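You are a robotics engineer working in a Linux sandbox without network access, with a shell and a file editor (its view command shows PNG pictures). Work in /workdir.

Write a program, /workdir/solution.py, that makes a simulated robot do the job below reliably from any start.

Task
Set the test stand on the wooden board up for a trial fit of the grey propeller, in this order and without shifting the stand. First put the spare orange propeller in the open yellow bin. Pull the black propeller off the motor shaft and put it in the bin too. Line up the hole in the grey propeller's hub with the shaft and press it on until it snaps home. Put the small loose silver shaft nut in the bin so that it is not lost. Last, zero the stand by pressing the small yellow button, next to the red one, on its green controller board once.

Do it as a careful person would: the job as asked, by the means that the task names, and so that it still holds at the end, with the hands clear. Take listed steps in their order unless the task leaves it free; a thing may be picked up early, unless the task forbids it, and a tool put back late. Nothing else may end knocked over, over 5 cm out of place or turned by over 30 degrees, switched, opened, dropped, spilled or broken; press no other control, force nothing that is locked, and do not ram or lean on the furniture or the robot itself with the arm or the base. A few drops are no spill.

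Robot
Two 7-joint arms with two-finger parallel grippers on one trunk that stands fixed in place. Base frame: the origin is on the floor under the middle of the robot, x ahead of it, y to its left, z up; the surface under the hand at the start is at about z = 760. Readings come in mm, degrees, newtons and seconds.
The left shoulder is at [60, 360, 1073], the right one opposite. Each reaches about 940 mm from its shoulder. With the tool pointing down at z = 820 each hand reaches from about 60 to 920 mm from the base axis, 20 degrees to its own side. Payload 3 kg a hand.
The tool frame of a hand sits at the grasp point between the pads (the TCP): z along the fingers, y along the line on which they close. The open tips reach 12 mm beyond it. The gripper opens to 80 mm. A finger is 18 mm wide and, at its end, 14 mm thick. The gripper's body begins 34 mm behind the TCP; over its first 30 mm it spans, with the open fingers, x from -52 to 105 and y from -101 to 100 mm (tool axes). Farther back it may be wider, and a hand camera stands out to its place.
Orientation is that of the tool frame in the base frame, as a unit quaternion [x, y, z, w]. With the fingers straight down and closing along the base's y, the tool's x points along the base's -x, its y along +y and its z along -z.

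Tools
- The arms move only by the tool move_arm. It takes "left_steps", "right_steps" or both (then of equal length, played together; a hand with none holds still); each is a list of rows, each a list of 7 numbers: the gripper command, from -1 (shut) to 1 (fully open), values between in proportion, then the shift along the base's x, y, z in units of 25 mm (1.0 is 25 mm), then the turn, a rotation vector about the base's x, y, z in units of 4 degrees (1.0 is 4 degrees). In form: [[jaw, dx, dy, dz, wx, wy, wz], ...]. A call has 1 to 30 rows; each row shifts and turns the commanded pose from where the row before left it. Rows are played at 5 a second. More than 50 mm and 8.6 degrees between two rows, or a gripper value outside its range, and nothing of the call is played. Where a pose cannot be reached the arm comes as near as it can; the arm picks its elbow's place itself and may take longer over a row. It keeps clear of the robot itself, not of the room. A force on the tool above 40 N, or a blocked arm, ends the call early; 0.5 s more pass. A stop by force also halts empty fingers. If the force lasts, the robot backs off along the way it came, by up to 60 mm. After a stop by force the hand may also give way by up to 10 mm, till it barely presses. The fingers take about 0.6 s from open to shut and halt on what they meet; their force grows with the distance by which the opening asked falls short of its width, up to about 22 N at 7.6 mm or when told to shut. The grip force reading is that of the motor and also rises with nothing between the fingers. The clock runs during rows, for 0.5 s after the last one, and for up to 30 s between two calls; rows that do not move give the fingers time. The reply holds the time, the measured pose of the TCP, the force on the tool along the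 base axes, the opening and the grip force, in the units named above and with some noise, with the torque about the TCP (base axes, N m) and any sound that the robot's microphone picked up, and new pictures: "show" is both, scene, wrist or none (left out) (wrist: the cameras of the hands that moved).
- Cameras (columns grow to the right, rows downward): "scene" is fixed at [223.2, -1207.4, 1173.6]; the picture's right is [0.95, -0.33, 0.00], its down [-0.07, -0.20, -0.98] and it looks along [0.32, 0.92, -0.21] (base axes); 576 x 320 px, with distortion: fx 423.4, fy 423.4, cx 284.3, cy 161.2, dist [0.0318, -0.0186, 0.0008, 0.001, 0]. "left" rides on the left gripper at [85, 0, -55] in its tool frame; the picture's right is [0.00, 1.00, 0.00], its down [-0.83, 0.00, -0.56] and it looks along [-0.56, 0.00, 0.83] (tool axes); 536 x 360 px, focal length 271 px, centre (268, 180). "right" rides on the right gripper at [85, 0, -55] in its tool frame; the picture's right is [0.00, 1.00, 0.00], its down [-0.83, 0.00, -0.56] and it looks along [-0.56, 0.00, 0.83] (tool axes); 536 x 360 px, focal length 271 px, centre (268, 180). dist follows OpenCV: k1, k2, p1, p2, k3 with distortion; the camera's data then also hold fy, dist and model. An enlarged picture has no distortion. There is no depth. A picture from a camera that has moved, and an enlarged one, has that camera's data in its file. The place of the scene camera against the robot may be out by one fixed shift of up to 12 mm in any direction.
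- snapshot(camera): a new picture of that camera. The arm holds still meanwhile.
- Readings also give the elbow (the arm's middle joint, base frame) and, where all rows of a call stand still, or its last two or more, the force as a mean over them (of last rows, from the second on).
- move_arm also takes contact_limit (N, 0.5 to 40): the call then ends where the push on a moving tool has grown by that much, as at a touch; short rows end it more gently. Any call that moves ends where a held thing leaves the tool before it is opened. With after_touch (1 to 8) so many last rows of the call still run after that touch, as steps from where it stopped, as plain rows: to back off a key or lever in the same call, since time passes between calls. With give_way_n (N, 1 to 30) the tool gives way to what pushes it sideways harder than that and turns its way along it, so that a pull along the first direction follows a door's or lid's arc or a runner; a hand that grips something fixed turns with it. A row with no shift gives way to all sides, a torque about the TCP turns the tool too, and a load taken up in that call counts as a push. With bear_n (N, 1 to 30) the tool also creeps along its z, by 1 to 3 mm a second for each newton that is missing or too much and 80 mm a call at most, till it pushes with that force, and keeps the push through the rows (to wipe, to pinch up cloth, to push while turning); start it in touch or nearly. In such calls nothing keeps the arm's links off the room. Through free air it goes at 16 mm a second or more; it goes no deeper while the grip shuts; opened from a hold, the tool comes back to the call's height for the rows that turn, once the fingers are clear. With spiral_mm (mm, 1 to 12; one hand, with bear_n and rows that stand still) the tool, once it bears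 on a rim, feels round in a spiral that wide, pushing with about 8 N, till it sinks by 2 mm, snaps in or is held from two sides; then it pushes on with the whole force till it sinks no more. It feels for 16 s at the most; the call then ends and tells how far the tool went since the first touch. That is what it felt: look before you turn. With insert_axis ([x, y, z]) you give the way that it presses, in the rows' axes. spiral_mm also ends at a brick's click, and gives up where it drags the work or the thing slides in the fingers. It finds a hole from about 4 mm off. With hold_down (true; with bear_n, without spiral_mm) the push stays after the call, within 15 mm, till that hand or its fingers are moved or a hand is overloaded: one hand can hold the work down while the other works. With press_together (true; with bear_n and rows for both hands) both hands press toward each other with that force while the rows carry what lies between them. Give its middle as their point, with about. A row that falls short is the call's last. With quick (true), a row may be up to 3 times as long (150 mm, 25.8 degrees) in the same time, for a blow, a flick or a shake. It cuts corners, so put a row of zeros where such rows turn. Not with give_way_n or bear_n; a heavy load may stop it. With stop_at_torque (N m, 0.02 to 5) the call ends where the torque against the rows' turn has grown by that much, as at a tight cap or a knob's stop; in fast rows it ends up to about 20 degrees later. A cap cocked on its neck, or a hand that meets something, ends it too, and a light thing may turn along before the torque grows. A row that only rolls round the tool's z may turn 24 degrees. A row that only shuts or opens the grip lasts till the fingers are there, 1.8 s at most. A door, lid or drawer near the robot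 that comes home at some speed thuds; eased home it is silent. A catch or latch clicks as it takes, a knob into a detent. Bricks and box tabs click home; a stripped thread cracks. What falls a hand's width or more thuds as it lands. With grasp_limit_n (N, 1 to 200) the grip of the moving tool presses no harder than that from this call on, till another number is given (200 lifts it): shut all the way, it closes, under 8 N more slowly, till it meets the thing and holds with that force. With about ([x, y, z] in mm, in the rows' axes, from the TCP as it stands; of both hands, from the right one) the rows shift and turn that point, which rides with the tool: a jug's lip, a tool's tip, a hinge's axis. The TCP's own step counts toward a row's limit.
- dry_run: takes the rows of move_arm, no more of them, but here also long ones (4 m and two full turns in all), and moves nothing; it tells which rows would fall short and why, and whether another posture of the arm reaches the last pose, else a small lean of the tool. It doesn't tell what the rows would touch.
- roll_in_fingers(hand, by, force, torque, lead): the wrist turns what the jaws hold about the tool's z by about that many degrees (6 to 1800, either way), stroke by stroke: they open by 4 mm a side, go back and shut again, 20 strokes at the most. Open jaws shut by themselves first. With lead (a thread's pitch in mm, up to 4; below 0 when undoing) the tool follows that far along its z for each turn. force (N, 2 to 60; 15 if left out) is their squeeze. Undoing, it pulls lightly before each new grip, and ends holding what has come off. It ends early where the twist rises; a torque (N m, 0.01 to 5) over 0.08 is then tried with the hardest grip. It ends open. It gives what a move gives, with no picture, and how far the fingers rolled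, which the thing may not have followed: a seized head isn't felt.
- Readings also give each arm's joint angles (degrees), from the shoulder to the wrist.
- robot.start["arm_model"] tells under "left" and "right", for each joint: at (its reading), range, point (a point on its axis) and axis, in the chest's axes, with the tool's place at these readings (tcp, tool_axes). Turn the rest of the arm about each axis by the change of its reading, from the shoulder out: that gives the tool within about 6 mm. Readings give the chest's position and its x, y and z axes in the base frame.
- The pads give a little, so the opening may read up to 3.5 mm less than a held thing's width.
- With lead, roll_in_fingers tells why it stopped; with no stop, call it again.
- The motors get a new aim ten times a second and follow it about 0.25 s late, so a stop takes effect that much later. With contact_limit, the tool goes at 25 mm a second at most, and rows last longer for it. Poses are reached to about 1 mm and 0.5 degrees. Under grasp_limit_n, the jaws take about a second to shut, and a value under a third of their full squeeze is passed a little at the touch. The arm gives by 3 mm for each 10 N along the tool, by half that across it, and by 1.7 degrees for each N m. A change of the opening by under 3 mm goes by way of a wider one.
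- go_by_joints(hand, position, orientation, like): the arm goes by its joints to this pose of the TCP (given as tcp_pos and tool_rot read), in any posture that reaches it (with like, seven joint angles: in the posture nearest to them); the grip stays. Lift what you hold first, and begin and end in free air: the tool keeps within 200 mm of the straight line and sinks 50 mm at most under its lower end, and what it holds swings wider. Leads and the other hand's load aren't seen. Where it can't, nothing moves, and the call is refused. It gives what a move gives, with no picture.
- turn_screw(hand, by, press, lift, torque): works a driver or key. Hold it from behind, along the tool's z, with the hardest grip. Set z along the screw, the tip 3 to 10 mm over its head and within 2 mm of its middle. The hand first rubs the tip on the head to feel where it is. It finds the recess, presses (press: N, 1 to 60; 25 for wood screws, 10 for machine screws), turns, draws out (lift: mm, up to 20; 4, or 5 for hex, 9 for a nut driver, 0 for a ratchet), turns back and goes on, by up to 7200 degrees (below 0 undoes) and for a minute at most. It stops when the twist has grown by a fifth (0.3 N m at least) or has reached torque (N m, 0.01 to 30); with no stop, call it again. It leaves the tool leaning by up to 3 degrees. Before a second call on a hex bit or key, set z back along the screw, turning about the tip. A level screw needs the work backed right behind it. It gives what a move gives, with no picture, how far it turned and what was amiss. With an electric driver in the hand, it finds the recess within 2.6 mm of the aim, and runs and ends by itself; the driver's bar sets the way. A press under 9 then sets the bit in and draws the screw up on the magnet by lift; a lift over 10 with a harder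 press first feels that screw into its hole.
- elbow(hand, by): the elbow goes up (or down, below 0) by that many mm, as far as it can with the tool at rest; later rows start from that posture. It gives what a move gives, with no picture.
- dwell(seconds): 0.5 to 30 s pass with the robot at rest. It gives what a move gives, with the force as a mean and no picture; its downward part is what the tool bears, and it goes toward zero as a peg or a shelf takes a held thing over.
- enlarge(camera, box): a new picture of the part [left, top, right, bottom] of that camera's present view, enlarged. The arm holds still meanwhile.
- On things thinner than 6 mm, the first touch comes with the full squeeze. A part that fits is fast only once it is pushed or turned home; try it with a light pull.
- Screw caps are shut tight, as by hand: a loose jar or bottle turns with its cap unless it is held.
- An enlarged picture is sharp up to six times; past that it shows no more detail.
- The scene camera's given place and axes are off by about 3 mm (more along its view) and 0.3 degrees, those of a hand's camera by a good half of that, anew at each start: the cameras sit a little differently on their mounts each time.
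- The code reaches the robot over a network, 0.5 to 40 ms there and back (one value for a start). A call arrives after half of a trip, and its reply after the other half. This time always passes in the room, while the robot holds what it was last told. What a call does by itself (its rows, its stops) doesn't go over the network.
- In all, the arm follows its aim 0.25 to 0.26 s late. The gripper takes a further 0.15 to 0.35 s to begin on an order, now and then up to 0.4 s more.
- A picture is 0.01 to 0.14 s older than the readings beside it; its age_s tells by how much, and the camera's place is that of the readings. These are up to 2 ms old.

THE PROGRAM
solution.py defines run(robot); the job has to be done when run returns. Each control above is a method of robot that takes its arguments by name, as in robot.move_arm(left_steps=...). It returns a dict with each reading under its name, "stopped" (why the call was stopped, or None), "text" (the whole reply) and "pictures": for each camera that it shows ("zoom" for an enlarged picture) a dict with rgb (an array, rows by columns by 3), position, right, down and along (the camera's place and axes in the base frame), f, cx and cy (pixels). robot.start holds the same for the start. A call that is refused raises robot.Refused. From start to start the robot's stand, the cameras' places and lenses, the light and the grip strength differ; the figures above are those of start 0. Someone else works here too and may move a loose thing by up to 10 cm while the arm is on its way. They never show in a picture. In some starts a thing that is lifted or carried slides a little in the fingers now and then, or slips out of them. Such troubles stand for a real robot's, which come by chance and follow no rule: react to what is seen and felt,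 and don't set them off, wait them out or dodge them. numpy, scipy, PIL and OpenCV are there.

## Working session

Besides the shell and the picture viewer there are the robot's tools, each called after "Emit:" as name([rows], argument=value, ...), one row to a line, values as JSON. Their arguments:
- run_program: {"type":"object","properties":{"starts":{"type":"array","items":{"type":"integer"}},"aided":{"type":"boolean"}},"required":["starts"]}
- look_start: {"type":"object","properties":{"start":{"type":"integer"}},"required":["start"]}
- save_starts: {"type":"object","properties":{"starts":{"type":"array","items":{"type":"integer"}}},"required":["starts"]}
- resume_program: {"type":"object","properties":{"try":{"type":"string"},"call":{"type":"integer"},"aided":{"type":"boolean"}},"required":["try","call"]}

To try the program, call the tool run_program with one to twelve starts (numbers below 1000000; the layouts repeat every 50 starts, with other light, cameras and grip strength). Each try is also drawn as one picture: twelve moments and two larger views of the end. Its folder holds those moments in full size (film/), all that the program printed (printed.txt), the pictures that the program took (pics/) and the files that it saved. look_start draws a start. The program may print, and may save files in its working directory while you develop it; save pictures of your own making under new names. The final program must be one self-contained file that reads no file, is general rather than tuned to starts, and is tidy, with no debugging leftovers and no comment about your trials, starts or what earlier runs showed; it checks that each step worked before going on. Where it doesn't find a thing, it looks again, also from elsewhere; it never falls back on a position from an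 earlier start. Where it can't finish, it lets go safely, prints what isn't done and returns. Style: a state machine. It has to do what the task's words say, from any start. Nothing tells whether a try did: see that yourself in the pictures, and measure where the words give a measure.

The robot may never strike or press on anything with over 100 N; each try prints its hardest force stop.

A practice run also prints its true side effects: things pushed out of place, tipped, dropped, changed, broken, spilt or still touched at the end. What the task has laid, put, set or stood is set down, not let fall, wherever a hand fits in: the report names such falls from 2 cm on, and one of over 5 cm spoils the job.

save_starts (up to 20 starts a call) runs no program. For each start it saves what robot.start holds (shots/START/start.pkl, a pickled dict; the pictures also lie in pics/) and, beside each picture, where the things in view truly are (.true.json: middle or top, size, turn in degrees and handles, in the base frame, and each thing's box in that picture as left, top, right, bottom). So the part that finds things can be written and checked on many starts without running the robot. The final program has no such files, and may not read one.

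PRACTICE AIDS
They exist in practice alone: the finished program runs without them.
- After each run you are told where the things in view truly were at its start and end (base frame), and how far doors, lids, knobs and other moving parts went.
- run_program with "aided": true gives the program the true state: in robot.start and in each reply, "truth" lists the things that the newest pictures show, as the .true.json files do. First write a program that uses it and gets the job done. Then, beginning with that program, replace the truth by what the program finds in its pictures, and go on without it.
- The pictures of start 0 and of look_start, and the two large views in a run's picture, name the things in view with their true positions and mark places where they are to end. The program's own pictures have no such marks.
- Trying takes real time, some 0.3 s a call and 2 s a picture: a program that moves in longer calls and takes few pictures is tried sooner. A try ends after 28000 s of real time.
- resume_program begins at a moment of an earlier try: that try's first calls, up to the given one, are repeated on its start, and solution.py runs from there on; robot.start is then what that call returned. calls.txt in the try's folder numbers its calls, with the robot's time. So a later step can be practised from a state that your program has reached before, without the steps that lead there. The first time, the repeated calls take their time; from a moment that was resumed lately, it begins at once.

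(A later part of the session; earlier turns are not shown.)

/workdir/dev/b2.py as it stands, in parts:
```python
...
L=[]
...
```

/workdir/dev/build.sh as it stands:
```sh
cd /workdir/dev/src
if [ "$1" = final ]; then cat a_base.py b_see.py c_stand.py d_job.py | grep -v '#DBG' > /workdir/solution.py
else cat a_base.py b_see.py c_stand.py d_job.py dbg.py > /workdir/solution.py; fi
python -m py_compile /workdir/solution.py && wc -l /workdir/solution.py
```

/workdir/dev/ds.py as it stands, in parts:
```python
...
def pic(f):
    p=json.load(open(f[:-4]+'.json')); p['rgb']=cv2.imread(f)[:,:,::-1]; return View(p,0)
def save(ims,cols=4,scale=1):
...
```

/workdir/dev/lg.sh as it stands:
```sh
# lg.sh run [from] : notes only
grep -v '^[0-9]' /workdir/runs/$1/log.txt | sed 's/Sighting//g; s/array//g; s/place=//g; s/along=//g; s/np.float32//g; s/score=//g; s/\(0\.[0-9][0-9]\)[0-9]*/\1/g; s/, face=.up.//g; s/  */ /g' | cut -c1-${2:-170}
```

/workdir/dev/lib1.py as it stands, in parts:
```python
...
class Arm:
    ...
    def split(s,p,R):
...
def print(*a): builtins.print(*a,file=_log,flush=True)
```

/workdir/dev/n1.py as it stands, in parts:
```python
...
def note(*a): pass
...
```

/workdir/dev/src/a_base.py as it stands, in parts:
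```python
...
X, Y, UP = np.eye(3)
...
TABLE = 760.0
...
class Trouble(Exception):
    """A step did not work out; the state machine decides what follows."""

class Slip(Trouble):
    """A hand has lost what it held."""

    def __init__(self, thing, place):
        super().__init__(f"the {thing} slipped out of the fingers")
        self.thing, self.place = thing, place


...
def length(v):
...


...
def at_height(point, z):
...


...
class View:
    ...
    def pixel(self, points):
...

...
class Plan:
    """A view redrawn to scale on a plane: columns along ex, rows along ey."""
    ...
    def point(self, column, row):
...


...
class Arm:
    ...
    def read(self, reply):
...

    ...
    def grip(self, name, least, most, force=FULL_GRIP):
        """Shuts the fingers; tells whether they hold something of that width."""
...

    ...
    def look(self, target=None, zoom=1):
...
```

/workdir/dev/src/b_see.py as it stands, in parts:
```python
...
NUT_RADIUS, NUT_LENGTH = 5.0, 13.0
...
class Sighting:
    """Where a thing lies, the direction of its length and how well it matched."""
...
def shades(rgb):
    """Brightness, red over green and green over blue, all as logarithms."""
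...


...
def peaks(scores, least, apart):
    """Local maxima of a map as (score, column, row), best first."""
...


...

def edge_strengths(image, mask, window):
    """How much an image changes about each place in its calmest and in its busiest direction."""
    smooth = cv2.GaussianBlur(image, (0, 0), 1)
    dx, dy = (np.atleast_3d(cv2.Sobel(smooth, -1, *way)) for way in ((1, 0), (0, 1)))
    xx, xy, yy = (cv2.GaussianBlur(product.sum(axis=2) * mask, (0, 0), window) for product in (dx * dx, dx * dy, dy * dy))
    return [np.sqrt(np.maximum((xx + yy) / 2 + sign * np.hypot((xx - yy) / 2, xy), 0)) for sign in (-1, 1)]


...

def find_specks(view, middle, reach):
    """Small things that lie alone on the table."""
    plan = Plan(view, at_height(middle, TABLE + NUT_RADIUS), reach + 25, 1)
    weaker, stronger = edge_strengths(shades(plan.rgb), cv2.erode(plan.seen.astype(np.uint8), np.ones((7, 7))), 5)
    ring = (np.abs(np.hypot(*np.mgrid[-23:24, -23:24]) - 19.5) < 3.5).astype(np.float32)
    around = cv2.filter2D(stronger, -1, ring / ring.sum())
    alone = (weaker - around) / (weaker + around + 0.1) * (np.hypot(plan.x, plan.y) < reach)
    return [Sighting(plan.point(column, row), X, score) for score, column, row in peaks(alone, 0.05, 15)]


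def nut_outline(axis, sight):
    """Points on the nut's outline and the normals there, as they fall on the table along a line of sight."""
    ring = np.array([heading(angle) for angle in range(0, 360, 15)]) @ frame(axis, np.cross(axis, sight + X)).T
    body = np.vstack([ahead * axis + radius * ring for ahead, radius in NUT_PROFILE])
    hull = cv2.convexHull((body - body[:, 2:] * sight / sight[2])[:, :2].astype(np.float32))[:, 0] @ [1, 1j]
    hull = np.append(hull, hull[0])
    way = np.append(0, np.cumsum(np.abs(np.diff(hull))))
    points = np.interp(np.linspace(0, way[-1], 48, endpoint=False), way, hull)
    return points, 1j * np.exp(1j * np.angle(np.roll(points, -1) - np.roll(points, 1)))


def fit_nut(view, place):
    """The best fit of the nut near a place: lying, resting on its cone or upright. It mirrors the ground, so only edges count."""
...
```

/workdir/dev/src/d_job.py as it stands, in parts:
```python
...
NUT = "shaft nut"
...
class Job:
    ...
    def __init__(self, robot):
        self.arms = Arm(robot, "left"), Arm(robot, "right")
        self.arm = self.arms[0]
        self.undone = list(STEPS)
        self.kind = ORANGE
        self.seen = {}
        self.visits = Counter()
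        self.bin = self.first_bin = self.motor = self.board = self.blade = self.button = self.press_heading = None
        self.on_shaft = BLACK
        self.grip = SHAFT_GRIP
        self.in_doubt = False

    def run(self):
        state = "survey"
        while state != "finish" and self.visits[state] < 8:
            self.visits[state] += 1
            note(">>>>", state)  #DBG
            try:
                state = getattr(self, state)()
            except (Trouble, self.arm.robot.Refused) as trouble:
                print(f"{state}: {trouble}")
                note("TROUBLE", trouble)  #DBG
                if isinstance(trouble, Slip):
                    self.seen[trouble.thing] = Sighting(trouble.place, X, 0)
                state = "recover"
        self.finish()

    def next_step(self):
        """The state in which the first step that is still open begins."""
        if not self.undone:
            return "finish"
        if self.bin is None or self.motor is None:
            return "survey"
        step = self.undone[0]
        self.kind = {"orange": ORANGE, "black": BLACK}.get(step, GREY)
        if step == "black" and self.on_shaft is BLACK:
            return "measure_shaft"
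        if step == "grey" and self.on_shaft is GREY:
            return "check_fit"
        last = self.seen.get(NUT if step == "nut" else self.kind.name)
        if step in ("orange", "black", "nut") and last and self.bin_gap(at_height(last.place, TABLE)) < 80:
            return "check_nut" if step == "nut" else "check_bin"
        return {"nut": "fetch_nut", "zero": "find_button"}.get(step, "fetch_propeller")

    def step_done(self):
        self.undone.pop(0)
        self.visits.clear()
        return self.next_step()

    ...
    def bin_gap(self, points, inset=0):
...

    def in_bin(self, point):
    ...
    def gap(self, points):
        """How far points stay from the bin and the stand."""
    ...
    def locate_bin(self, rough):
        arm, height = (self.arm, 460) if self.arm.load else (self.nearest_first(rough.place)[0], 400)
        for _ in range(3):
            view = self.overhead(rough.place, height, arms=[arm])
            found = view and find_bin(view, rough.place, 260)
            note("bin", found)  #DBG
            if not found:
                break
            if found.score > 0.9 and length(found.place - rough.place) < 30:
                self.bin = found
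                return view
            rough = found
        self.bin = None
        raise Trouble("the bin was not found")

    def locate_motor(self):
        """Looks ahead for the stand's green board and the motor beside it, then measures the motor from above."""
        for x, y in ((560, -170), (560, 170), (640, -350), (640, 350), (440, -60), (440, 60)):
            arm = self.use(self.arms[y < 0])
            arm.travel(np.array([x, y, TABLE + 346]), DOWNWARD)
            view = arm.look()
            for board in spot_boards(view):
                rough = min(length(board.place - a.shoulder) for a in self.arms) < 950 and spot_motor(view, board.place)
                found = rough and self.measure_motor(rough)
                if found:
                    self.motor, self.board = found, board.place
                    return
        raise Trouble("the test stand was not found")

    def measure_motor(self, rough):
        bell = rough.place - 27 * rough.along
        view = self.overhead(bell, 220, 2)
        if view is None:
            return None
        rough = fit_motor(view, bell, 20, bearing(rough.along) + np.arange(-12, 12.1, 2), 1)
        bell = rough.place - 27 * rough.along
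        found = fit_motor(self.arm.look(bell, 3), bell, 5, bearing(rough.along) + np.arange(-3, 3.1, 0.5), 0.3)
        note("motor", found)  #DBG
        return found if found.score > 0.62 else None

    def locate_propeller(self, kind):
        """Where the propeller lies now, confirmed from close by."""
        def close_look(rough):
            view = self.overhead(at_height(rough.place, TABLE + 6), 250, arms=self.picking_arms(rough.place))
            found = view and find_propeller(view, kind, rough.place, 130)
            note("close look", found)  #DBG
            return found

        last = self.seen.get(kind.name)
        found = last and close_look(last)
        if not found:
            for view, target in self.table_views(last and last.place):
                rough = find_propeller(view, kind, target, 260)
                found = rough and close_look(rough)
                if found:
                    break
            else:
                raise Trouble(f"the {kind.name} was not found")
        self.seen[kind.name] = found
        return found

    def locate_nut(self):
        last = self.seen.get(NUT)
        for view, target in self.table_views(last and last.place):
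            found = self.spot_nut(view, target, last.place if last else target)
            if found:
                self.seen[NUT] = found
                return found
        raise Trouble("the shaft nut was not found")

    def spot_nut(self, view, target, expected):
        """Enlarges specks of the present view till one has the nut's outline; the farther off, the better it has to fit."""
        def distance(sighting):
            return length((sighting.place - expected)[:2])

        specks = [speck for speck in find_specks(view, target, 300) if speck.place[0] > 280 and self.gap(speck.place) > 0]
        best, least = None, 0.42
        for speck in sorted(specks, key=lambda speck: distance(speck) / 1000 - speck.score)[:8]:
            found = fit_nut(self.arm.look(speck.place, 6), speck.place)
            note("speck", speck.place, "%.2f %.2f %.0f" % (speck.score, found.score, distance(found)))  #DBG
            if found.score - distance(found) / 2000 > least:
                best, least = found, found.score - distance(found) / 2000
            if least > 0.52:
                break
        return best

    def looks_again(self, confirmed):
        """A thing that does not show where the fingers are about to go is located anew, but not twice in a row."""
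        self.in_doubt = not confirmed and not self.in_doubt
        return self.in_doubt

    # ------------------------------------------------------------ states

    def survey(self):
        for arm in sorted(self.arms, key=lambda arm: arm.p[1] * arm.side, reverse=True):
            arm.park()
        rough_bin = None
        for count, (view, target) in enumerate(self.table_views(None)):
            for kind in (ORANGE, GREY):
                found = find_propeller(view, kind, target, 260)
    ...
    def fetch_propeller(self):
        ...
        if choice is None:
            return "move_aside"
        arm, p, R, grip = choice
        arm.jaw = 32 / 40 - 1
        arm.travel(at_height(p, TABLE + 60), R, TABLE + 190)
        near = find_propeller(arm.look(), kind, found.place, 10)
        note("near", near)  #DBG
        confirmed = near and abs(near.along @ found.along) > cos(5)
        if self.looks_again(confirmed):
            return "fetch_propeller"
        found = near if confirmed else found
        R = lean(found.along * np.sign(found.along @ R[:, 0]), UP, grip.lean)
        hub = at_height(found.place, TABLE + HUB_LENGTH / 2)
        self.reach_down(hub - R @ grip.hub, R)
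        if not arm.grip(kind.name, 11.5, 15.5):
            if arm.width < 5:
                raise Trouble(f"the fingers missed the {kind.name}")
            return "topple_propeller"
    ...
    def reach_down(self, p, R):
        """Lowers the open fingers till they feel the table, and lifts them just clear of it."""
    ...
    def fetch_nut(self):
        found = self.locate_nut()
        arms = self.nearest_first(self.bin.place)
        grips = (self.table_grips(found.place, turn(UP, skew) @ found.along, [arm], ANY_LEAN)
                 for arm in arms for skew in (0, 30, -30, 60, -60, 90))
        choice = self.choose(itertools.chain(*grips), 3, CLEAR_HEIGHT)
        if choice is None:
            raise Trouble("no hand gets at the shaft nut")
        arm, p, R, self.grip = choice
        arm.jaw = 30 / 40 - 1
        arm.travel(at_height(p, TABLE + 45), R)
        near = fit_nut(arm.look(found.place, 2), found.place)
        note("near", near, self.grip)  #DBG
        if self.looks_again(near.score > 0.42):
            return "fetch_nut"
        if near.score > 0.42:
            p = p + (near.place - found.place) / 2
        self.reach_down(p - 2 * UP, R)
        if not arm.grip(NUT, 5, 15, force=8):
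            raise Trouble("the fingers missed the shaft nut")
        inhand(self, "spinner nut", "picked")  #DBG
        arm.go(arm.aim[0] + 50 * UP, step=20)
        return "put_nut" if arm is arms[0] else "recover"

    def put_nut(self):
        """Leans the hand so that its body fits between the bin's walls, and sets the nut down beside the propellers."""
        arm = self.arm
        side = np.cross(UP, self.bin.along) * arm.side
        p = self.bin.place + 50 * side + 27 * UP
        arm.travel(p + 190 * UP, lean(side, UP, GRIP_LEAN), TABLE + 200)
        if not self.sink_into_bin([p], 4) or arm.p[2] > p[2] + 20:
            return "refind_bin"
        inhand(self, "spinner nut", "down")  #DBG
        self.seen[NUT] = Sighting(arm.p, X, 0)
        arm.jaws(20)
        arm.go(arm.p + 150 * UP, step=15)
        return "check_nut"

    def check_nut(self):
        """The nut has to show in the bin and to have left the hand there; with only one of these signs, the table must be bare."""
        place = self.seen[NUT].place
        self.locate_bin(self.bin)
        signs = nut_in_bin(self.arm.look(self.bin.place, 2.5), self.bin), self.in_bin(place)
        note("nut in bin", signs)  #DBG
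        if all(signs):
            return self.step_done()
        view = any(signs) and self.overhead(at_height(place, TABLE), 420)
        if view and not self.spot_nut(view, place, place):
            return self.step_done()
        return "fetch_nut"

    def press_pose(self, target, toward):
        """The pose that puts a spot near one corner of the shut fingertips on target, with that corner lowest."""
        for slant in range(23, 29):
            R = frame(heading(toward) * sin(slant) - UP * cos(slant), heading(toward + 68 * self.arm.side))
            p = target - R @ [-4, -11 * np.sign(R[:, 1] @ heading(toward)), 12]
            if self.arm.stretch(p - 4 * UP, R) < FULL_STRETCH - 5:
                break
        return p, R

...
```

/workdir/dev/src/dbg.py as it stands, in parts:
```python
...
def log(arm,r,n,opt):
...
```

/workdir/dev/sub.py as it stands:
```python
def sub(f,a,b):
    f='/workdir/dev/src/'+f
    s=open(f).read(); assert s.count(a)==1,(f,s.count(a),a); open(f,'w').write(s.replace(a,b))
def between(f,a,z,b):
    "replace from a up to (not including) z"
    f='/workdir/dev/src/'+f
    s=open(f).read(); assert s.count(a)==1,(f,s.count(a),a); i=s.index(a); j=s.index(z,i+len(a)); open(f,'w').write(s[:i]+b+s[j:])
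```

```bash
cd /workdir; cat > /tmp/e.py <<'EOF'
exec(open('/workdir/dev/sub.py').read())
between('b_see.py','def edge_strengths(','def nut_outline(','''def find_specks(view, middle, reach):
    """Small things that lie alone on the table: they have edges in all directions, and few are round them."""
    plan = Plan(view, at_height(middle, TABLE + NUT_RADIUS), reach + 25, 1)
    smooth, seen = cv2.GaussianBlur(shades(plan.rgb), (0, 0), 1), cv2.erode(plan.seen.astype(np.uint8), np.ones((7, 7)))
    dx, dy = cv2.Sobel(smooth, -1, 1, 0), cv2.Sobel(smooth, -1, 0, 1)
    xx, xy, yy = (cv2.GaussianBlur(product.sum(axis=2) * seen, (0, 0), 5) for product in (dx * dx, dx * dy, dy * dy))
    weaker, stronger = (np.sqrt(np.maximum((xx + yy) / 2 + sign * np.hypot((xx - yy) / 2, xy), 0)) for sign in (-1, 1))
    ring = (np.abs(np.hypot(*np.mgrid[-23:24, -23:24]) - 19.5) < 3.5).astype(np.float32)
    around = cv2.filter2D(stronger, -1, ring / ring.sum())
    alone = (weaker - around) / (weaker + around + 0.1) * (np.hypot(plan.x, plan.y) < reach)
    return [Sighting(plan.point(column, row), X, score) for score, column, row in peaks(alone, 0.05, 15)]


''')
sub('a_base.py','''class Slip(Trouble):''','''class Missing(Trouble):
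    """A thing was not found, wherever the robot looked."""

    def __init__(self, thing):
        super().__init__(f"the {thing} was not found")


class Slip(Trouble):''')
sub('d_job.py','raise Trouble("the test stand was not found")','raise Missing("test stand")')
sub('d_job.py','raise Trouble(f"the {kind.name} was not found")','raise Missing(kind.name)')
sub('d_job.py','''        else:
            raise Trouble("the bin was not found")''','''        else:
            raise Missing("bin")''')
sub('d_job.py','''        raise Trouble("the bin was not found")''','''        raise Trouble("the bin is not where it was seen")''')
sub('d_job.py','''                if isinstance(trouble, Slip):''','''                if isinstance(trouble, Missing):
                    self.visits[state] += 2
                if isinstance(trouble, Slip):''')
sub('d_job.py','''                self.seen[NUT] = found
                return found
        raise Trouble("the shaft nut was not found")''','''                return found
        raise Missing(NUT)''')
sub('d_job.py','''        specks = [speck for speck in find_specks(view, target, 300) if speck.place[0] > 280 and self.gap(speck.place) > 0]
''','''        specks = [speck for speck in find_specks(view, target, 300) if self.gap(np.linspace(speck.place, view.origin, 60)) > 5
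                  and all(length(speck.place - place) > 12 for place in self.ruled_out)]
''')
between('d_job.py','    def looks_again','    # ------------------------------------------------------------ states','')
sub('d_job.py','''        self.in_doubt = False
''','''        self.in_doubt = False
        self.ruled_out = []
''')
sub('d_job.py','''        if self.looks_again(confirmed):
''','''        self.in_doubt = not confirmed and not self.in_doubt
        if self.in_doubt:
''')
between('d_job.py','        if self.looks_again(near.score','        if not arm.grip(NUT','''        if near.score < 0.36:
            self.ruled_out.append(found.place)
            return "fetch_nut"
        self.reach_down(p + (near.place - found.place) / 2 - 2 * UP, R)
''')
between('d_job.py','    def check_nut(self):','    def press_pose','''    def check_nut(self):
        """The nut has to show where it was let go over the bin; if it has rolled on, the table round about must be bare."""
        place = at_height(self.seen[NUT].place, TABLE)
        if not self.in_bin(place):
            return "fetch_nut"
        view = self.locate_bin(self.bin)
        shows = fit_nut(self.arm.look(place, 6), place).score > 0.3
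        note("nut in bin", shows, fit_nut(self.arm.look(place, 6), place))  #DBG
        return self.step_done() if shows or not self.spot_nut(view, place, place) else "fetch_nut"

''')
sub('d_job.py','self.seen[NUT] = Sighting(arm.p, X, 0)','self.seen[NUT] = Sighting(arm.p + 10 * side, X, 0)')
between('d_job.py','''        last = self.seen.get(NUT if step == "nut"''','    def step_done','''        if step == "zero":
            return "find_button"
        last = self.seen.get(NUT if step == "nut" else self.kind.name)
        if step == "nut":
            return "check_nut" if last else "fetch_nut"
        return "check_bin" if last and step != "grey" and self.bin_gap(at_height(last.place, TABLE)) < 80 else "fetch_propeller"

''')
EOF
python /tmp/e.py; bash dev/build.sh; grep -n 'def next_step' -A24 dev/src/d_job.py
```

```text
1549 /workdir/solution.py
69:    def next_step(self):
70-        """The state in which the first step that is still open begins."""
71-        if not self.undone:
72-            return "finish"
73-        if self.bin is None or self.motor is None:
74-            return "survey"
75-        step = self.undone[0]
76-        self.kind = {"orange": ORANGE, "black": BLACK}.get(step, GREY)
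77-        if step == "black" and self.on_shaft is BLACK:
78-            return "measure_shaft"
79-        if step == "grey" and self.on_shaft is GREY:
80-            return "check_fit"
81-        if step == "zero":
82-            return "find_button"
83-        last = self.seen.get(NUT if step == "nut" else self.kind.name)
84-        if step == "nut":
85-            return "check_nut" if last else "fetch_nut"
86-        return "check_bin" if last and step != "grey" and self.bin_gap(at_height(last.place, TABLE)) < 80 else "fetch_propeller"
87-
88-    def step_done(self):
89-        self.undone.pop(0)
90-        self.visits.clear()
91-        return self.next_step()
92-
93-    # ------------------------------------------------------------ choosing arms and poses
```

```bash
cd /workdir; cat > /tmp/e.py <<'EOF'
exec(open('/workdir/dev/sub.py').read())
between('d_job.py','''        if step == "nut":
            return "check_nut" if last''','    def step_done','''        from_bin = self.bin_gap(at_height(last.place, TABLE)) if last else math.inf
        if step == "nut":
            return "check_nut" if from_bin == 0 else "fetch_nut"
        return "check_bin" if step != "grey" and from_bin < 80 else "fetch_propeller"

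''')
sub('d_job.py','''        if not self.in_bin(place):
            return "fetch_nut"
''','')
EOF
python /tmp/e.py; bash dev/build.sh; for s in 26 27; do grep -B7 -A12 '^TROUBLE' runs/042_start$s/log.txt | sed 's/Sighting//g; s/array//g; s/place=//g; s/along=//g; s/np.float..//g; s/score=//g; s/  */ /g; s/J \[[^]]*\]//' | cut -c1-150; echo; done
```

```text
1548 /workdir/solution.py
94 right 4 [ 478.8 -205.6 867.9] F [-0.6 0.1 -0.2] w 32.3  {'grasp_limit_n': 200}
96 right 5 [ 451.3 -229.7 903.2] F [-0.8 0.8 -0.7] w 32.3  
97 right 5 [ 452.4 -231.4 1080.9] F [-0.5 -0.1 0.9] w 32.3  
parked right [ 460.4 -539.8 1079.1]
 TRUE orange propeller taken (([-59.5, -1.5, 46.1]), [482.0, -200.0, 861.0], 131.0, 27, [852.0, 870.0]) believed [-60.5 -0. 45.9]
>>>> lay_in_bin
106 left 28 [ 557.8 201.6 1011.8] F [-0.1 -1.4 0.3] w 0.0  stopped in row 28 (left hand): the held thing left the tool; the commanded pose is now the 
TROUBLE the orange propeller slipped out of the fingers
>>>> recover
108 left 4 [ 557.8 201.6 1011.8] F [0. 0.4 0.2] w 23.8  {'grasp_limit_n': 200}
109 left 5 [ 558.3 200.8 1036.2] F [ 0.4 0.8 -0.3] w 23.8  
110 left 2 [ 558.2 201.6 1079.9] F [ 0.4 0.1 -1.1] w 23.8  
parked left [ 459.7 541.7 1080.1]
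>>>> check_bin
117 left 13 [ 536.7 182.1 1065.4] F [-0.6 -0.4 -0.3] w 23.8  
bin (([497.7, 180.5, 760. ]), ([ 1., -0., -0.]), 0.99)
>>>> measure_shaft
122 left 19 [709.4 -16.6 899.1] F [-0.5 0.5 -0.2] w 32.1  
shaft [-0.2 -0.2 0.7] [0.5 0.5 0.7]
>>>> pull_propeller

70 right 2 [ 549.8 -218.8 775.6] F [ 0. -0.5 0.7] w 32.5  
70 right 2 [ 549.9 -217.6 775.4] F [-0.3 -0.8 -1. ] w 32.5  
72 right 4 [ 550.9 -218. 775.4] F [0.1 0.3 0.4] w 13.2  {'grasp_limit_n': 200}
 TRUE orange propeller picked (([-4.3, -0.2, 9.7]), [551.0, -220.0, 765.0], -90.0, 1, [760.0, 770.0]) believed [-4.7 0. 10. ]
74 right 4 [ 550.3 -218.6 826. ] F [-0.5 -0.6 -0.6] w 13.2  
>>>> hand_over
78 right 30 [ 536.4 -181.7 910.3] F [ 0.3 -0.3 -0.4] w 0.2  stopped in row 20 (right hand): the held thing left the tool; the commanded pose is now th
TROUBLE the orange propeller slipped out of the fingers
>>>> recover
80 right 4 [ 536.7 -180.9 910.2] F [ 0.4 -0.5 0.7] w 23.8  {'grasp_limit_n': 200}
81 right 5 [ 535.2 -189.8 933.2] F [-0.4 0.8 -0.9] w 23.8  
83 right 4 [ 536.2 -189.7 1081.7] F [-0.1 -0.3 0.8] w 23.8  
parked right [ 460.7 -539.3 1079. ]
>>>> fetch_propeller
89 right 15 [ 575.3 -181.3 923.6] F [0.4 0.5 0.1] w 23.8  
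close look (([ 550.1, -189.9, 766. ]), ([0.6, 0.8, 0. ]), (0.7393197054036165))
94 right 16 [ 549.8 -188.2 819.2] F [-0.7 -0.3 -0.9] w 32.3  
near (([ 550.2, -189.5, 766. ]), ([0.6, 0.8, 0. ]), (0.6865056112962545))
95 right 4 [ 549.7 -188. 785.3] F [-0.7 0.4 0. ] w 32.3  
96 right 2 [ 550.6 -188.6 785.1] F [-0.2 -0.1 0.8] w 32.3  
```

Emit:
run_program(starts=[28,29,30,31,32,33], aided=true)

```text
start 28: the program ran to its end; ended at 306 s after 188 calls; force stops 0; side effects: none; picture: runs/043_start28/film.png
truly, at the start (base frame, mm): orange propeller middle [500.0, -220.0, 765.0], turned -90.0 degrees; parts bin middle [500.0, 230.0, 822.0], turned -90.0 degrees; motor bell middle [777.0, -63.0, 874.0], turned to 0.0 degrees (shut 0.0, open 360.0); black propeller middle [761.0, -47.0, 874.0], turned -134.0 degrees; spinner nut middle [593.0, -120.0, 765.0], turned -90.0 degrees; 4 mm hex key middle [680.0, -415.0, 762.0], turned -70.0 degrees; marker pen middle [410.0, -400.0, 769.0], turned -90.0 degrees; grey propeller middle [530.0, 0.0, 765.0], turned 0.0 degrees; big battery middle [780.0, -180.0, 781.0], turned 148.0 degrees; pliers middle [735.0, 267.0, 768.0], turned -8.0 degrees; logger's USB plug middle [807.0, -399.0, 764.0], turned 96.0 degrees; small battery middle [735.0, -530.0, 778.0], turned 178.0 degrees; balance wire middle [868.0, -217.0, 780.0]
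truly, at the end (base frame, mm): orange propeller middle [522.0, 221.0, 769.0], turned 38.0 degrees; parts bin middle [499.0, 230.0, 822.0], turned -90.0 degrees; motor bell middle [777.0, -63.0, 874.0], turned to 0.2 degrees (shut 0.0, open 360.0); black propeller middle [491.0, 236.0, 769.0], turned 156.0 degrees; spinner nut middle [496.0, 290.0, 769.0], turned -180.0 degrees; zero button middle [860.0, -183.0, 785.0], slid to -0.0 (shut 0.0, open 1.0); marker pen middle [410.0, -400.0, 769.0], turned -90.0 degrees; 4 mm hex key middle [680.0, -415.0, 762.0], turned -70.0 degrees; small battery middle [735.0, -530.0, 778.0], turned 178.0 degrees; cell key middle [719.0, -662.0, 783.0], slid to -0.0 (shut 0.0, open 2.0); solder reel middle [705.0, 685.0, 779.0], turned -90.0 degrees; cell checker middle [732.0, -661.0, 773.0], turned -82.0 degrees; plug adapter middle [731.0, 396.0, 764.0], turned -75.0 degrees
truly, parts that move: motor bell turns from 0 (shut) to 360 (open) degrees: 0 at the start, -0.2 to 0.2 on the way, 0.2 at the end; cell key slides from 0 (shut) to 2 (open) mm: -0 at the start, -0 to -0 on the way, -0 at the end; zero button slides from 0 (shut) to 1 (open) mm: -0 at the start, -0 to -0 on the way, -0 at the end; record button slides from 0 (shut) to 1 (open) mm: -0 at the start, -0 to -0 on the way, -0 at the end
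All steps are done.

start 29: the program ran to its end; ended at 349 s after 230 calls; force stops 0; side effects: none; picture: runs/043_start29/film.png
truly, at the start (base frame, mm): orange propeller middle [500.0, -220.0, 765.0], turned -90.0 degrees; parts bin middle [500.0, 230.0, 822.0], turned -90.0 degrees; motor bell middle [777.0, -63.0, 874.0], turned to 0.0 degrees (shut 0.0, open 360.0); black propeller middle [761.0, -47.0, 874.0], turned -134.0 degrees; spinner nut middle [593.0, -120.0, 765.0], turned -90.0 degrees; marker pen middle [410.0, -400.0, 769.0], turned -90.0 degrees; pliers middle [735.0, 267.0, 768.0], turned -8.0 degrees; grey propeller middle [530.0, 0.0, 765.0], turned 0.0 degrees; plug adapter middle [731.0, 396.0, 764.0], turned -75.0 degrees
truly, at the end (base frame, mm): orange propeller middle [528.0, 202.0, 769.0], turned 27.0 degrees; parts bin middle [498.0, 229.0, 822.0], turned -90.0 degrees; motor bell middle [777.0, -63.0, 874.0], turned to 0.6 degrees (shut 0.0, open 360.0); black propeller middle [485.0, 239.0, 772.0], turned -174.0 degrees; spinner nut middle [497.0, 288.0, 771.0], turned 117.0 degrees; zero button middle [860.0, -183.0, 785.0], slid to -0.0 (shut 0.0, open 1.0); marker pen middle [410.0, -400.0, 769.0], turned -90.0 degrees; 4 mm hex key middle [680.0, -415.0, 762.0], turned -70.0 degrees; small battery middle [735.0, -530.0, 778.0], turned 178.0 degrees; cell key middle [719.0, -662.0, 783.0], slid to -0.0 (shut 0.0, open 2.0); solder reel middle [705.0, 685.0, 779.0], turned -90.0 degrees; cell checker middle [732.0, -661.0, 773.0], turned -82.0 degrees; plug adapter middle [731.0, 396.0, 764.0], turned -75.0 degrees
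truly, parts that move: motor bell turns from 0 (shut) to 360 (open) degrees: 0 at the start, -0.7 to 0.6 on the way, 0.6 at the end; cell key slides from 0 (shut) to 2 (open) mm: -0 at the start, -0 to -0 on the way, -0 at the end; zero button slides from 0 (shut) to 1 (open) mm: -0 at the start, -0 to -0 on the way, -0 at the end; record button slides from 0 (shut) to 1 (open) mm: -0 at the start, -0 to -0 on the way, -0 at the end
put_nut: the shaft nut slipped out of the fingers
All steps are done.

start 30: the program ran to its end; ended at 308 s after 185 calls; force stops 0; side effects: none; picture: runs/043_start30/film.png
truly, at the start (base frame, mm): orange propeller middle [500.0, -220.0, 765.0], turned -90.0 degrees; parts bin middle [500.0, 230.0, 822.0], turned -90.0 degrees; motor bell middle [777.0, -63.0, 874.0], turned to 0.0 degrees (shut 0.0, open 360.0); black propeller middle [761.0, -47.0, 874.0], turned -134.0 degrees; spinner nut middle [593.0, -120.0, 765.0], turned -90.0 degrees; pliers middle [735.0, 267.0, 768.0], turned -8.0 degrees; grey propeller middle [530.0, 0.0, 765.0], turned 0.0 degrees; 4 mm hex key middle [680.0, -415.0, 762.0], turned -70.0 degrees; big battery middle [780.0, -180.0, 781.0], turned 148.0 degrees; plug adapter middle [731.0, 397.0, 764.0], turned -75.0 degrees
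truly, at the end (base frame, mm): orange propeller middle [529.0, 206.0, 769.0], turned 23.0 degrees; parts bin middle [501.0, 231.0, 822.0], turned -90.0 degrees; motor bell middle [777.0, -63.0, 874.0], turned to -0.4 degrees (shut 0.0, open 360.0); black propeller middle [484.0, 234.0, 769.0], turned 168.0 degrees; spinner nut middle [500.0, 292.0, 769.0], turned -179.0 degrees; zero button middle [860.0, -182.0, 785.0], slid to -0.0 (shut 0.0, open 1.0); marker pen middle [410.0, -400.0, 769.0], turned -90.0 degrees; 4 mm hex key middle [680.0, -415.0, 762.0], turned -70.0 degrees; small battery middle [735.0, -530.0, 778.0], turned 178.0 degrees; cell key middle [719.0, -662.0, 783.0], slid to -0.0 (shut 0.0, open 2.0); cell checker middle [732.0, -660.0, 773.0], turned -82.0 degrees; plug adapter middle [731.0, 397.0, 764.0], turned -75.0 degrees
truly, parts that move: motor bell turns from 0 (shut) to 360 (open) degrees: 0 at the start, -0.5 to 0 on the way, -0.4 at the end; cell key slides from 0 (shut) to 2 (open) mm: -0 at the start, -0 to -0 on the way, -0 at the end; zero button slides from 0 (shut) to 1 (open) mm: -0 at the start, -0 to -0 on the way, -0 at the end; record button slides from 0 (shut) to 1 (open) mm: -0 at the start, -0 to -0 on the way, -0 at the end
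All steps are done.

start 31: the program ran to its end; ended at 312 s after 185 calls; force stops 0; side effects: none; picture: runs/043_start31/film.png
truly, at the start (base frame, mm): orange propeller middle [500.0, -220.0, 765.0], turned -90.0 degrees; parts bin middle [500.0, 230.0, 822.0], turned -90.0 degrees; motor bell middle [777.0, -63.0, 874.0], turned to 0.0 degrees (shut 0.0, open 360.0); black propeller middle [761.0, -47.0, 874.0], turned -134.0 degrees; spinner nut middle [593.0, -120.0, 765.0], turned -90.0 degrees; grey propeller middle [530.0, 0.0, 765.0], turned 0.0 degrees; pliers middle [735.0, 267.0, 768.0], turned -8.0 degrees
truly, at the end (base frame, mm): orange propeller middle [518.0, 224.0, 769.0], turned 26.0 degrees; parts bin middle [500.0, 230.0, 822.0], turned -90.0 degrees; motor bell middle [777.0, -63.0, 874.0], turned to 6.1 degrees (shut 0.0, open 360.0); black propeller middle [490.0, 234.0, 769.0], turned 164.0 degrees; spinner nut middle [500.0, 288.0, 769.0], turned -179.0 degrees; zero button middle [860.0, -183.0, 785.0], slid to -0.0 (shut 0.0, open 1.0); marker pen middle [410.0, -400.0, 769.0], turned -90.0 degrees; 4 mm hex key middle [680.0, -415.0, 762.0], turned -70.0 degrees; small battery middle [735.0, -530.0, 778.0], turned 178.0 degrees; cell key middle [719.0, -662.0, 783.0], slid to -0.0 (shut 0.0, open 2.0); solder reel middle [705.0, 685.0, 779.0], turned -90.0 degrees; cell checker middle [732.0, -660.0, 773.0], turned -82.0 degrees; plug adapter middle [731.0, 397.0, 764.0], turned -75.0 degrees
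truly, parts that move: motor bell turns from 0 (shut) to 360 (open) degrees: 0 at the start, -0.1 to 6.1 on the way, 6.1 at the end; cell key slides from 0 (shut) to 2 (open) mm: -0 at the start, -0 to -0 on the way, -0 at the end; zero button slides from 0 (shut) to 1 (open) mm: -0 at the start, -0 to -0 on the way, -0 at the end; record button slides from 0 (shut) to 1 (open) mm: -0 at the start, -0 to -0 on the way, -0 at the end
All steps are done.

start 32: the program ran to its end; ended at 322 s after 201 calls; force stops 0; side effects: none; picture: runs/043_start32/film.png
truly, at the start (base frame, mm): orange propeller middle [400.0, -220.0, 765.0], turned -90.0 degrees; parts bin middle [400.0, 230.0, 822.0], turned -90.0 degrees; motor bell middle [677.0, -63.0, 874.0], turned to 0.0 degrees (shut 0.0, open 360.0); black propeller middle [661.0, -47.0, 874.0], turned -134.0 degrees; spinner nut middle [493.0, -120.0, 765.0], turned -90.0 degrees; big battery middle [680.0, -180.0, 781.0], turned 148.0 degrees; 4 mm hex key middle [580.0, -415.0, 762.0], turned -70.0 degrees; jumper wire middle [819.0, -140.0, 832.0]; controller board middle [755.0, -147.0, 784.0], turned -29.0 degrees; jumper wire middle [811.0, -102.0, 824.0]; thrust stand middle [767.0, -116.0, 825.0], turned -90.0 degrees; jumper wire middle [824.0, -98.0, 830.0]; jumper wire middle [834.0, -120.0, 831.0]; pliers middle [635.0, 267.0, 768.0], turned -8.0 degrees
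truly, at the end (base frame, mm): orange propeller middle [418.0, 217.0, 769.0], turned 30.0 degrees; parts bin middle [400.0, 229.0, 822.0], turned -90.0 degrees; black propeller middle [389.0, 234.0, 769.0], turned 163.0 degrees; spinner nut middle [396.0, 286.0, 769.0], turned -175.0 degrees; zero button middle [760.0, -183.0, 785.0], slid to -0.0 (shut 0.0, open 1.0); small battery middle [635.0, -530.0, 778.0], turned 178.0 degrees; 4 mm hex key middle [580.0, -415.0, 762.0], turned -70.0 degrees; cell key middle [619.0, -662.0, 783.0], slid to -0.0 (shut 0.0, open 2.0); marker pen middle [310.0, -400.0, 769.0], turned -90.0 degrees; cell checker middle [632.0, -661.0, 773.0], turned -82.0 degrees; plug adapter middle [631.0, 396.0, 764.0], turned -75.0 degrees; battery lead middle [728.0, -556.0, 774.0]; battery lead middle [729.0, -549.0, 774.0]; small battery's balance plug middle [746.0, -506.0, 769.0], turned -80.0 degrees; logger's USB plug middle [707.0, -399.0, 764.0], turned 96.0 degrees; iron's cord middle [758.0, 603.0, 772.0]
truly, parts that move: motor bell turns from 0 (shut) to 360 (open) degrees: 0 at the start, -0.5 to 11.6 on the way, 11.6 at the end; cell key slides from 0 (shut) to 2 (open) mm: -0 at the start, -0 to -0 on the way, -0 at the end; zero button slides from 0 (shut) to 1 (open) mm: -0 at the start, -0 to -0 on the way, -0 at the end; record button slides from 0 (shut) to 1 (open) mm: -0 at the start, -0 to -0 on the way, -0 at the end
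All steps are done.

start 33: the program ran to its end; ended at 535 s after 582 calls; force stops 0; side effects: none; picture: runs/043_start33/film.png
truly, at the start (base frame, mm): orange propeller middle [550.0, -220.0, 765.0], turned -90.0 degrees; parts bin middle [550.0, 230.0, 822.0], turned -90.0 degrees; motor bell middle [827.0, -63.0, 874.0], turned to 0.0 degrees (shut 0.0, open 360.0); black propeller middle [811.0, -47.0, 874.0], turned -134.0 degrees; spinner nut middle [643.0, -120.0, 765.0], turned -90.0 degrees; marker pen middle [460.0, -400.0, 769.0], turned -90.0 degrees; pliers middle [785.0, 267.0, 768.0], turned -8.0 degrees; grey propeller middle [580.0, 0.0, 765.0], turned 0.0 degrees; plug adapter middle [781.0, 397.0, 764.0], turned -75.0 degrees
truly, at the end (base frame, mm): orange propeller middle [577.0, 205.0, 769.0], turned 23.0 degrees; parts bin middle [550.0, 230.0, 822.0], turned -90.0 degrees; motor bell middle [827.0, -63.0, 874.0], turned to -1.2 degrees (shut 0.0, open 360.0); black propeller middle [542.0, 235.0, 769.0], turned 163.0 degrees; spinner nut middle [749.0, -136.0, 765.0], turned 158.0 degrees; marker pen middle [460.0, -400.0, 769.0], turned -90.0 degrees; 4 mm hex key middle [730.0, -415.0, 762.0], turned -70.0 degrees; small battery middle [785.0, -530.0, 778.0], turned 178.0 degrees; solder reel middle [755.0, 685.0, 779.0], turned -90.0 degrees; cell key middle [769.0, -662.0, 783.0], slid to -0.0 (shut 0.0, open 2.0)
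truly, parts that move: motor bell turns from 0 (shut) to 360 (open) degrees: 0 at the start, -1.2 to 0 on the way, -1.2 at the end; cell key slides from 0 (shut) to 2 (open) mm: -0 at the start, -0 to -0 on the way, -0 at the end; zero button slides from 0 (shut) to 1 (open) mm: -0 at the start, -0 to -0 on the way, -0 at the end
put_nut: the shaft nut slipped out of the fingers
fetch_nut: the shaft nut was not found
fetch_nut: the shaft nut was not found
Not done: the shaft nut is not in the bin; the stand is not zeroed
```

```bash
cd /workdir; for s in 29 33; do grep -B8 -A22 '^TROUBLE the shaft nut slipped' runs/043_start$s/log.txt | sed 's/Sighting//g; s/array//g; s/place=//g; s/along=//g; s/np.float..//g; s/score=//g; s/  */ /g; s/J \[[^]]*\]//' | cut -c1-130; echo; done; grep -h 'nut in bin' runs/043*/log.txt | sed 's/Sight.*score//'; cat > /tmp/v.py <<'EOF'
exec(open('/workdir/dev/ds.py').read())
ims=[]
T=np.array([749,-136,765.])
for f in sorted(glob.glob('/workdir/runs/043_start33/pics/*.png')):
    n=int(f.split('/')[-1][:3])
    if n<170 or 'scene' in f or 'zoom' in f: continue
    v=pic(f); px=v.pixel(T)
    if not(0<px[0]<v.rgb.shape[1] and 0<px[1]<v.rgb.shape[0]): continue
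    ims.append(Plan(v,T,120,1).rgb)
save(ims[:5],5,1)
EOF
python /tmp/v.py
```

```text
254 left 2 [ 593. -122.5 781.3] F [-0.6 0. 0.6] w 29.9  
256 left 10 [ 593.5 -122.5 772.8] F [0.4 0.1 0.3] w 29.9  stopped in row 6 (left hand): the force on the tool changed by as much a
257 left 2 [ 592.7 -122. 774.1] F [ 0. -1. 0.5] w 29.9  
260 left 4 [ 592.7 -121.9 774. ] F [-0.2 -0.5 -0.1] w 9.7  {'grasp_limit_n': 8}
 TRUE spinner nut picked (([-0.2, 1.9, 9. ]), [593.0, -120.0, 765.0], -90.0, 90, [760.0, 770.0]) believed [-0. 0. 8.]
261 left 4 [ 593.1 -122.8 825. ] F [ 0. -0.2 0.8] w 9.7  
>>>> put_nut
264 left 22 [564.4 11.9 967.5] F [0.9 1. 0.3] w 1.0  heard: thud stopped in row 11 (left hand): the held thing left the tool; the 
TROUBLE the shaft nut slipped out of the fingers
>>>> recover
265 left 4 [563.6 9.6 966.6] F [-0.5 0.2 0.7] w 24.2  {'grasp_limit_n': 200}
267 left 5 [562.9 5.1 991.8] F [0.8 0.2 0. ] w 24.2  
268 left 3 [ 565. 7.1 1078.9] F [0.6 0.5 0.7] w 24.2  
parked left [ 459.7 537.6 1080.2]
>>>> fetch_nut
275 left 17 [ 603.9 13.9 1088.5] F [-0.1 0.3 0.1] w 24.2  
speck [437.4 -90.1 765. ] 0.41 0.55 163
speck [346.4 -73.1 765. ] 0.17 0.38 244
speck [719.4 48.9 765. ] 0.07 0.07 158
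speck [747.4 154.9 765. ] 0.14 0.28 224
speck [ 684.4 -110.1 765. ] 0.06 0.25 172
speck [758.4 50.9 765. ] 0.07 0.09 198
speck [345.4 89.9 765. ] 0.09 0.35 233
speck [828.4 52.9 765. ] 0.09 0.08 270
282 left 17 [436. -90.5 805.3] F [-0.2 0.3 -0.7] w 30.0  
near (([437.4, -89.5, 766. ]), ([0.8, 0.6, 0. ]), (0.46433132708221736)) Grip(hub=([-0., 0., 8.]), lean=0)
283 left 3 [435.4 -92.2 779.9] F [0.1 0. 0.2] w 30.0  
284 left 2 [436.3 -89.8 781. ] F [ 0.2 -1. 0.6] w 30.0  
286 left 10 [437.4 -88.7 772.7] F [ 0.3 -0.3 0.2] w 30.0  stopped in row 6 (left hand): the force on the tool changed by as much a
287 left 2 [436.9 -90.6 772.7] F [-0.1 0.6 0.2] w 30.0  
288 left 2 [437.1 -90.6 773.8] F [-0.4 0.2 -0.9] w 30.0  

240 left 2 [ 642.5 -119.9 780.9] F [-0.2 -0.1 1.1] w 30.1  
242 left 10 [ 642.8 -119.7 772.4] F [-0.2 -0.4 0.1] w 30.1  stopped in row 7 (left hand): the force on the tool changed by as much
242 left 2 [ 642.9 -119.5 773.5] F [ 0. -0.2 -0.1] w 30.1  
245 left 4 [ 642.9 -119.5 773.5] F [-0.1 0.3 0.3] w 10.0  {'grasp_limit_n': 8}
 TRUE spinner nut picked (([-0.1, -0.5, 8.5]), [643.0, -120.0, 765.0], -90.0, 90, [760.0, 770.0]) believed [-0. 0. 8.]
247 left 4 [ 643.4 -119. 824.3] F [-0.3 -0.7 -0.4] w 10.0  
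>>>> put_nut
249 left 22 [613.1 9.2 965.5] F [0.7 1. 1.5] w 0.7  heard: thud stopped in row 11 (left hand): the held thing left the tool; the c
TROUBLE the shaft nut slipped out of the fingers
>>>> recover
251 left 4 [612.4 8.3 964.9] F [ 0.6 0.1 -0.8] w 23.6  {'grasp_limit_n': 200}
253 left 5 [612.4 3.9 989. ] F [-0.8 0. 0.5] w 23.6  
254 left 3 [ 611.7 5. 1079.5] F [-0.7 0.6 -0.4] w 23.6  
parked left [ 458.4 540.9 1080.3]
>>>> fetch_nut
261 left 23 [ 591.1 -24.4 1085.9] F [-0.8 0.3 0.2] w 23.6  
speck [402.1 -63.8 765. ] 0.27 0.28 226
speck [347.1 77.2 765. ] 0.15 0.37 270
speck [877.1 109.2 765. ] 0.11 0.25 289
speck [ 729.1 -216.8 765. ] 0.06 0.22 253
speck [785.1 210.2 765. ] 0.06 0.23 262
264 left 1 [ 591.1 -24.2 1085.6] F [ 0.2 -0.1 -0.5] w 23.6  
parked left [ 459.3 540.5 1080.7]
270 right 13 [ 618.9 -180.3 1086.5] F [-0.5 0.3 0.1] w 13.8  
speck [ 672. -103. 765.] 0.44 0.23 126
speck [757. -71. 765.] 0.13 0.26 161
speck [ 467. -336. 765.] 0.32 0.50 380
speck [ 454. -337. 765.] 0.29 0.50 380
speck [314. -51. 765.] 0.18 0.31 299
speck [329. -44. 765.] 0.09 0.34 295
speck [ 760. -295. 765.] 0.11 0.26 330

nut in bin True =np.float64(0.6055187116193356))
nut in bin True =np.float64(0.7083352791848503))
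nut in bin True =np.float64(0.5249272685924147))
nut in bin True =np.float64(0.5588150138989689))
nut in bin True =np.float64(0.5385473750789475))
```

View /workdir/dev/m.png

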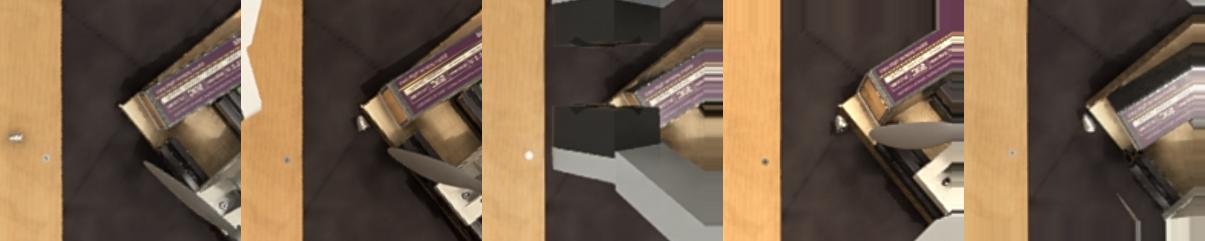

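```bash
cd /workdir; for f in runs/0[234]*/log.txt; do awk -v f=$f '/^>>>>/{st=$2} /left the tool/{ if ($0 !~ / 4 \[/) print substr(f,6,12), st, $1,$2,$3,$4,$5,$6,$7, "row", gensub(/.*stopped in row ([0-9]+).*/,"\\1",1)}' $f 2>/dev/null; done | head -40; which gawk; python - <<'EOF'
import glob,re
for f in sorted(glob.glob('/workdir/runs/0[234]*/log.txt')):
    st=''; L=open(f).read().splitlines()
    for i,l in enumerate(L):
        if l.startswith('>>>>'): st=l[5:]
        if 'left the tool' in l and any('slipped' in x for x in L[i+1:i+3]):
            print(f[14:26],st,l[:l.index('F [')],re.search(r'row \d+',l).group(),L[i+1][8:30])
EOF
```

```text
030_start3/l lay_in_bin 108 left 31 [ 461.8 -21.6 1011. row 10
030_start4/l hand_over 144 left 13 [ 631. -129.6 909.5] row 8
033_start14/ lay_in_bin 159 left 31 [ 482.8 -9.2 1010.9] row 14
033_start14/ hand_over 195 right 28 [ 473.4 -191.1 910.3] row 22
037_start2/l hand_over 78 right 27 [ 500.4 -18.1 1009.3] row 15
039_start14/ lay_in_bin 100 left 21 [559.9 200.1 910.7] F row 21
042_start26/ lay_in_bin 106 left 28 [ 557.8 201.6 1011.8] row 28
042_start27/ hand_over 78 right 30 [ 536.4 -181.7 910.3] row 20
043_start29/ put_nut 264 left 22 [564.4 11.9 967.5] F row 11
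043_start33/ put_nut 249 left 22 [613.1 9.2 965.5] F row 11
/bin/gawk
033_start14/ lay_in_bin orange 159 left 31 [ 482.8   -9.2 1010.9]  row 14 lay_in_bin the orange 
033_start14/ hand_over orange 195 right 28 [ 473.4 -191.1  910.3]  row 22 hand_over the orange p
037_start2/l hand_over 78 right 27 [ 500.4  -18.1 1009.3]  row 15 the orange propeller s
039_start14/ lay_in_bin 100 left 21 [559.9 200.1 910.7]  row 21 the orange propeller s
042_start26/ lay_in_bin 106 left 28 [ 557.8  201.6 1011.8]  row 28 the orange propeller s
042_start27/ hand_over 78 right 30 [ 536.4 -181.7  910.3]  row 20 the orange propeller s
043_start29/ put_nut 264 left 22 [564.4  11.9 967.5]  row 11 the shaft nut slipped 
043_start33/ put_nut 249 left 22 [613.1   9.2 965.5]  row 11 the shaft nut slipped 
```

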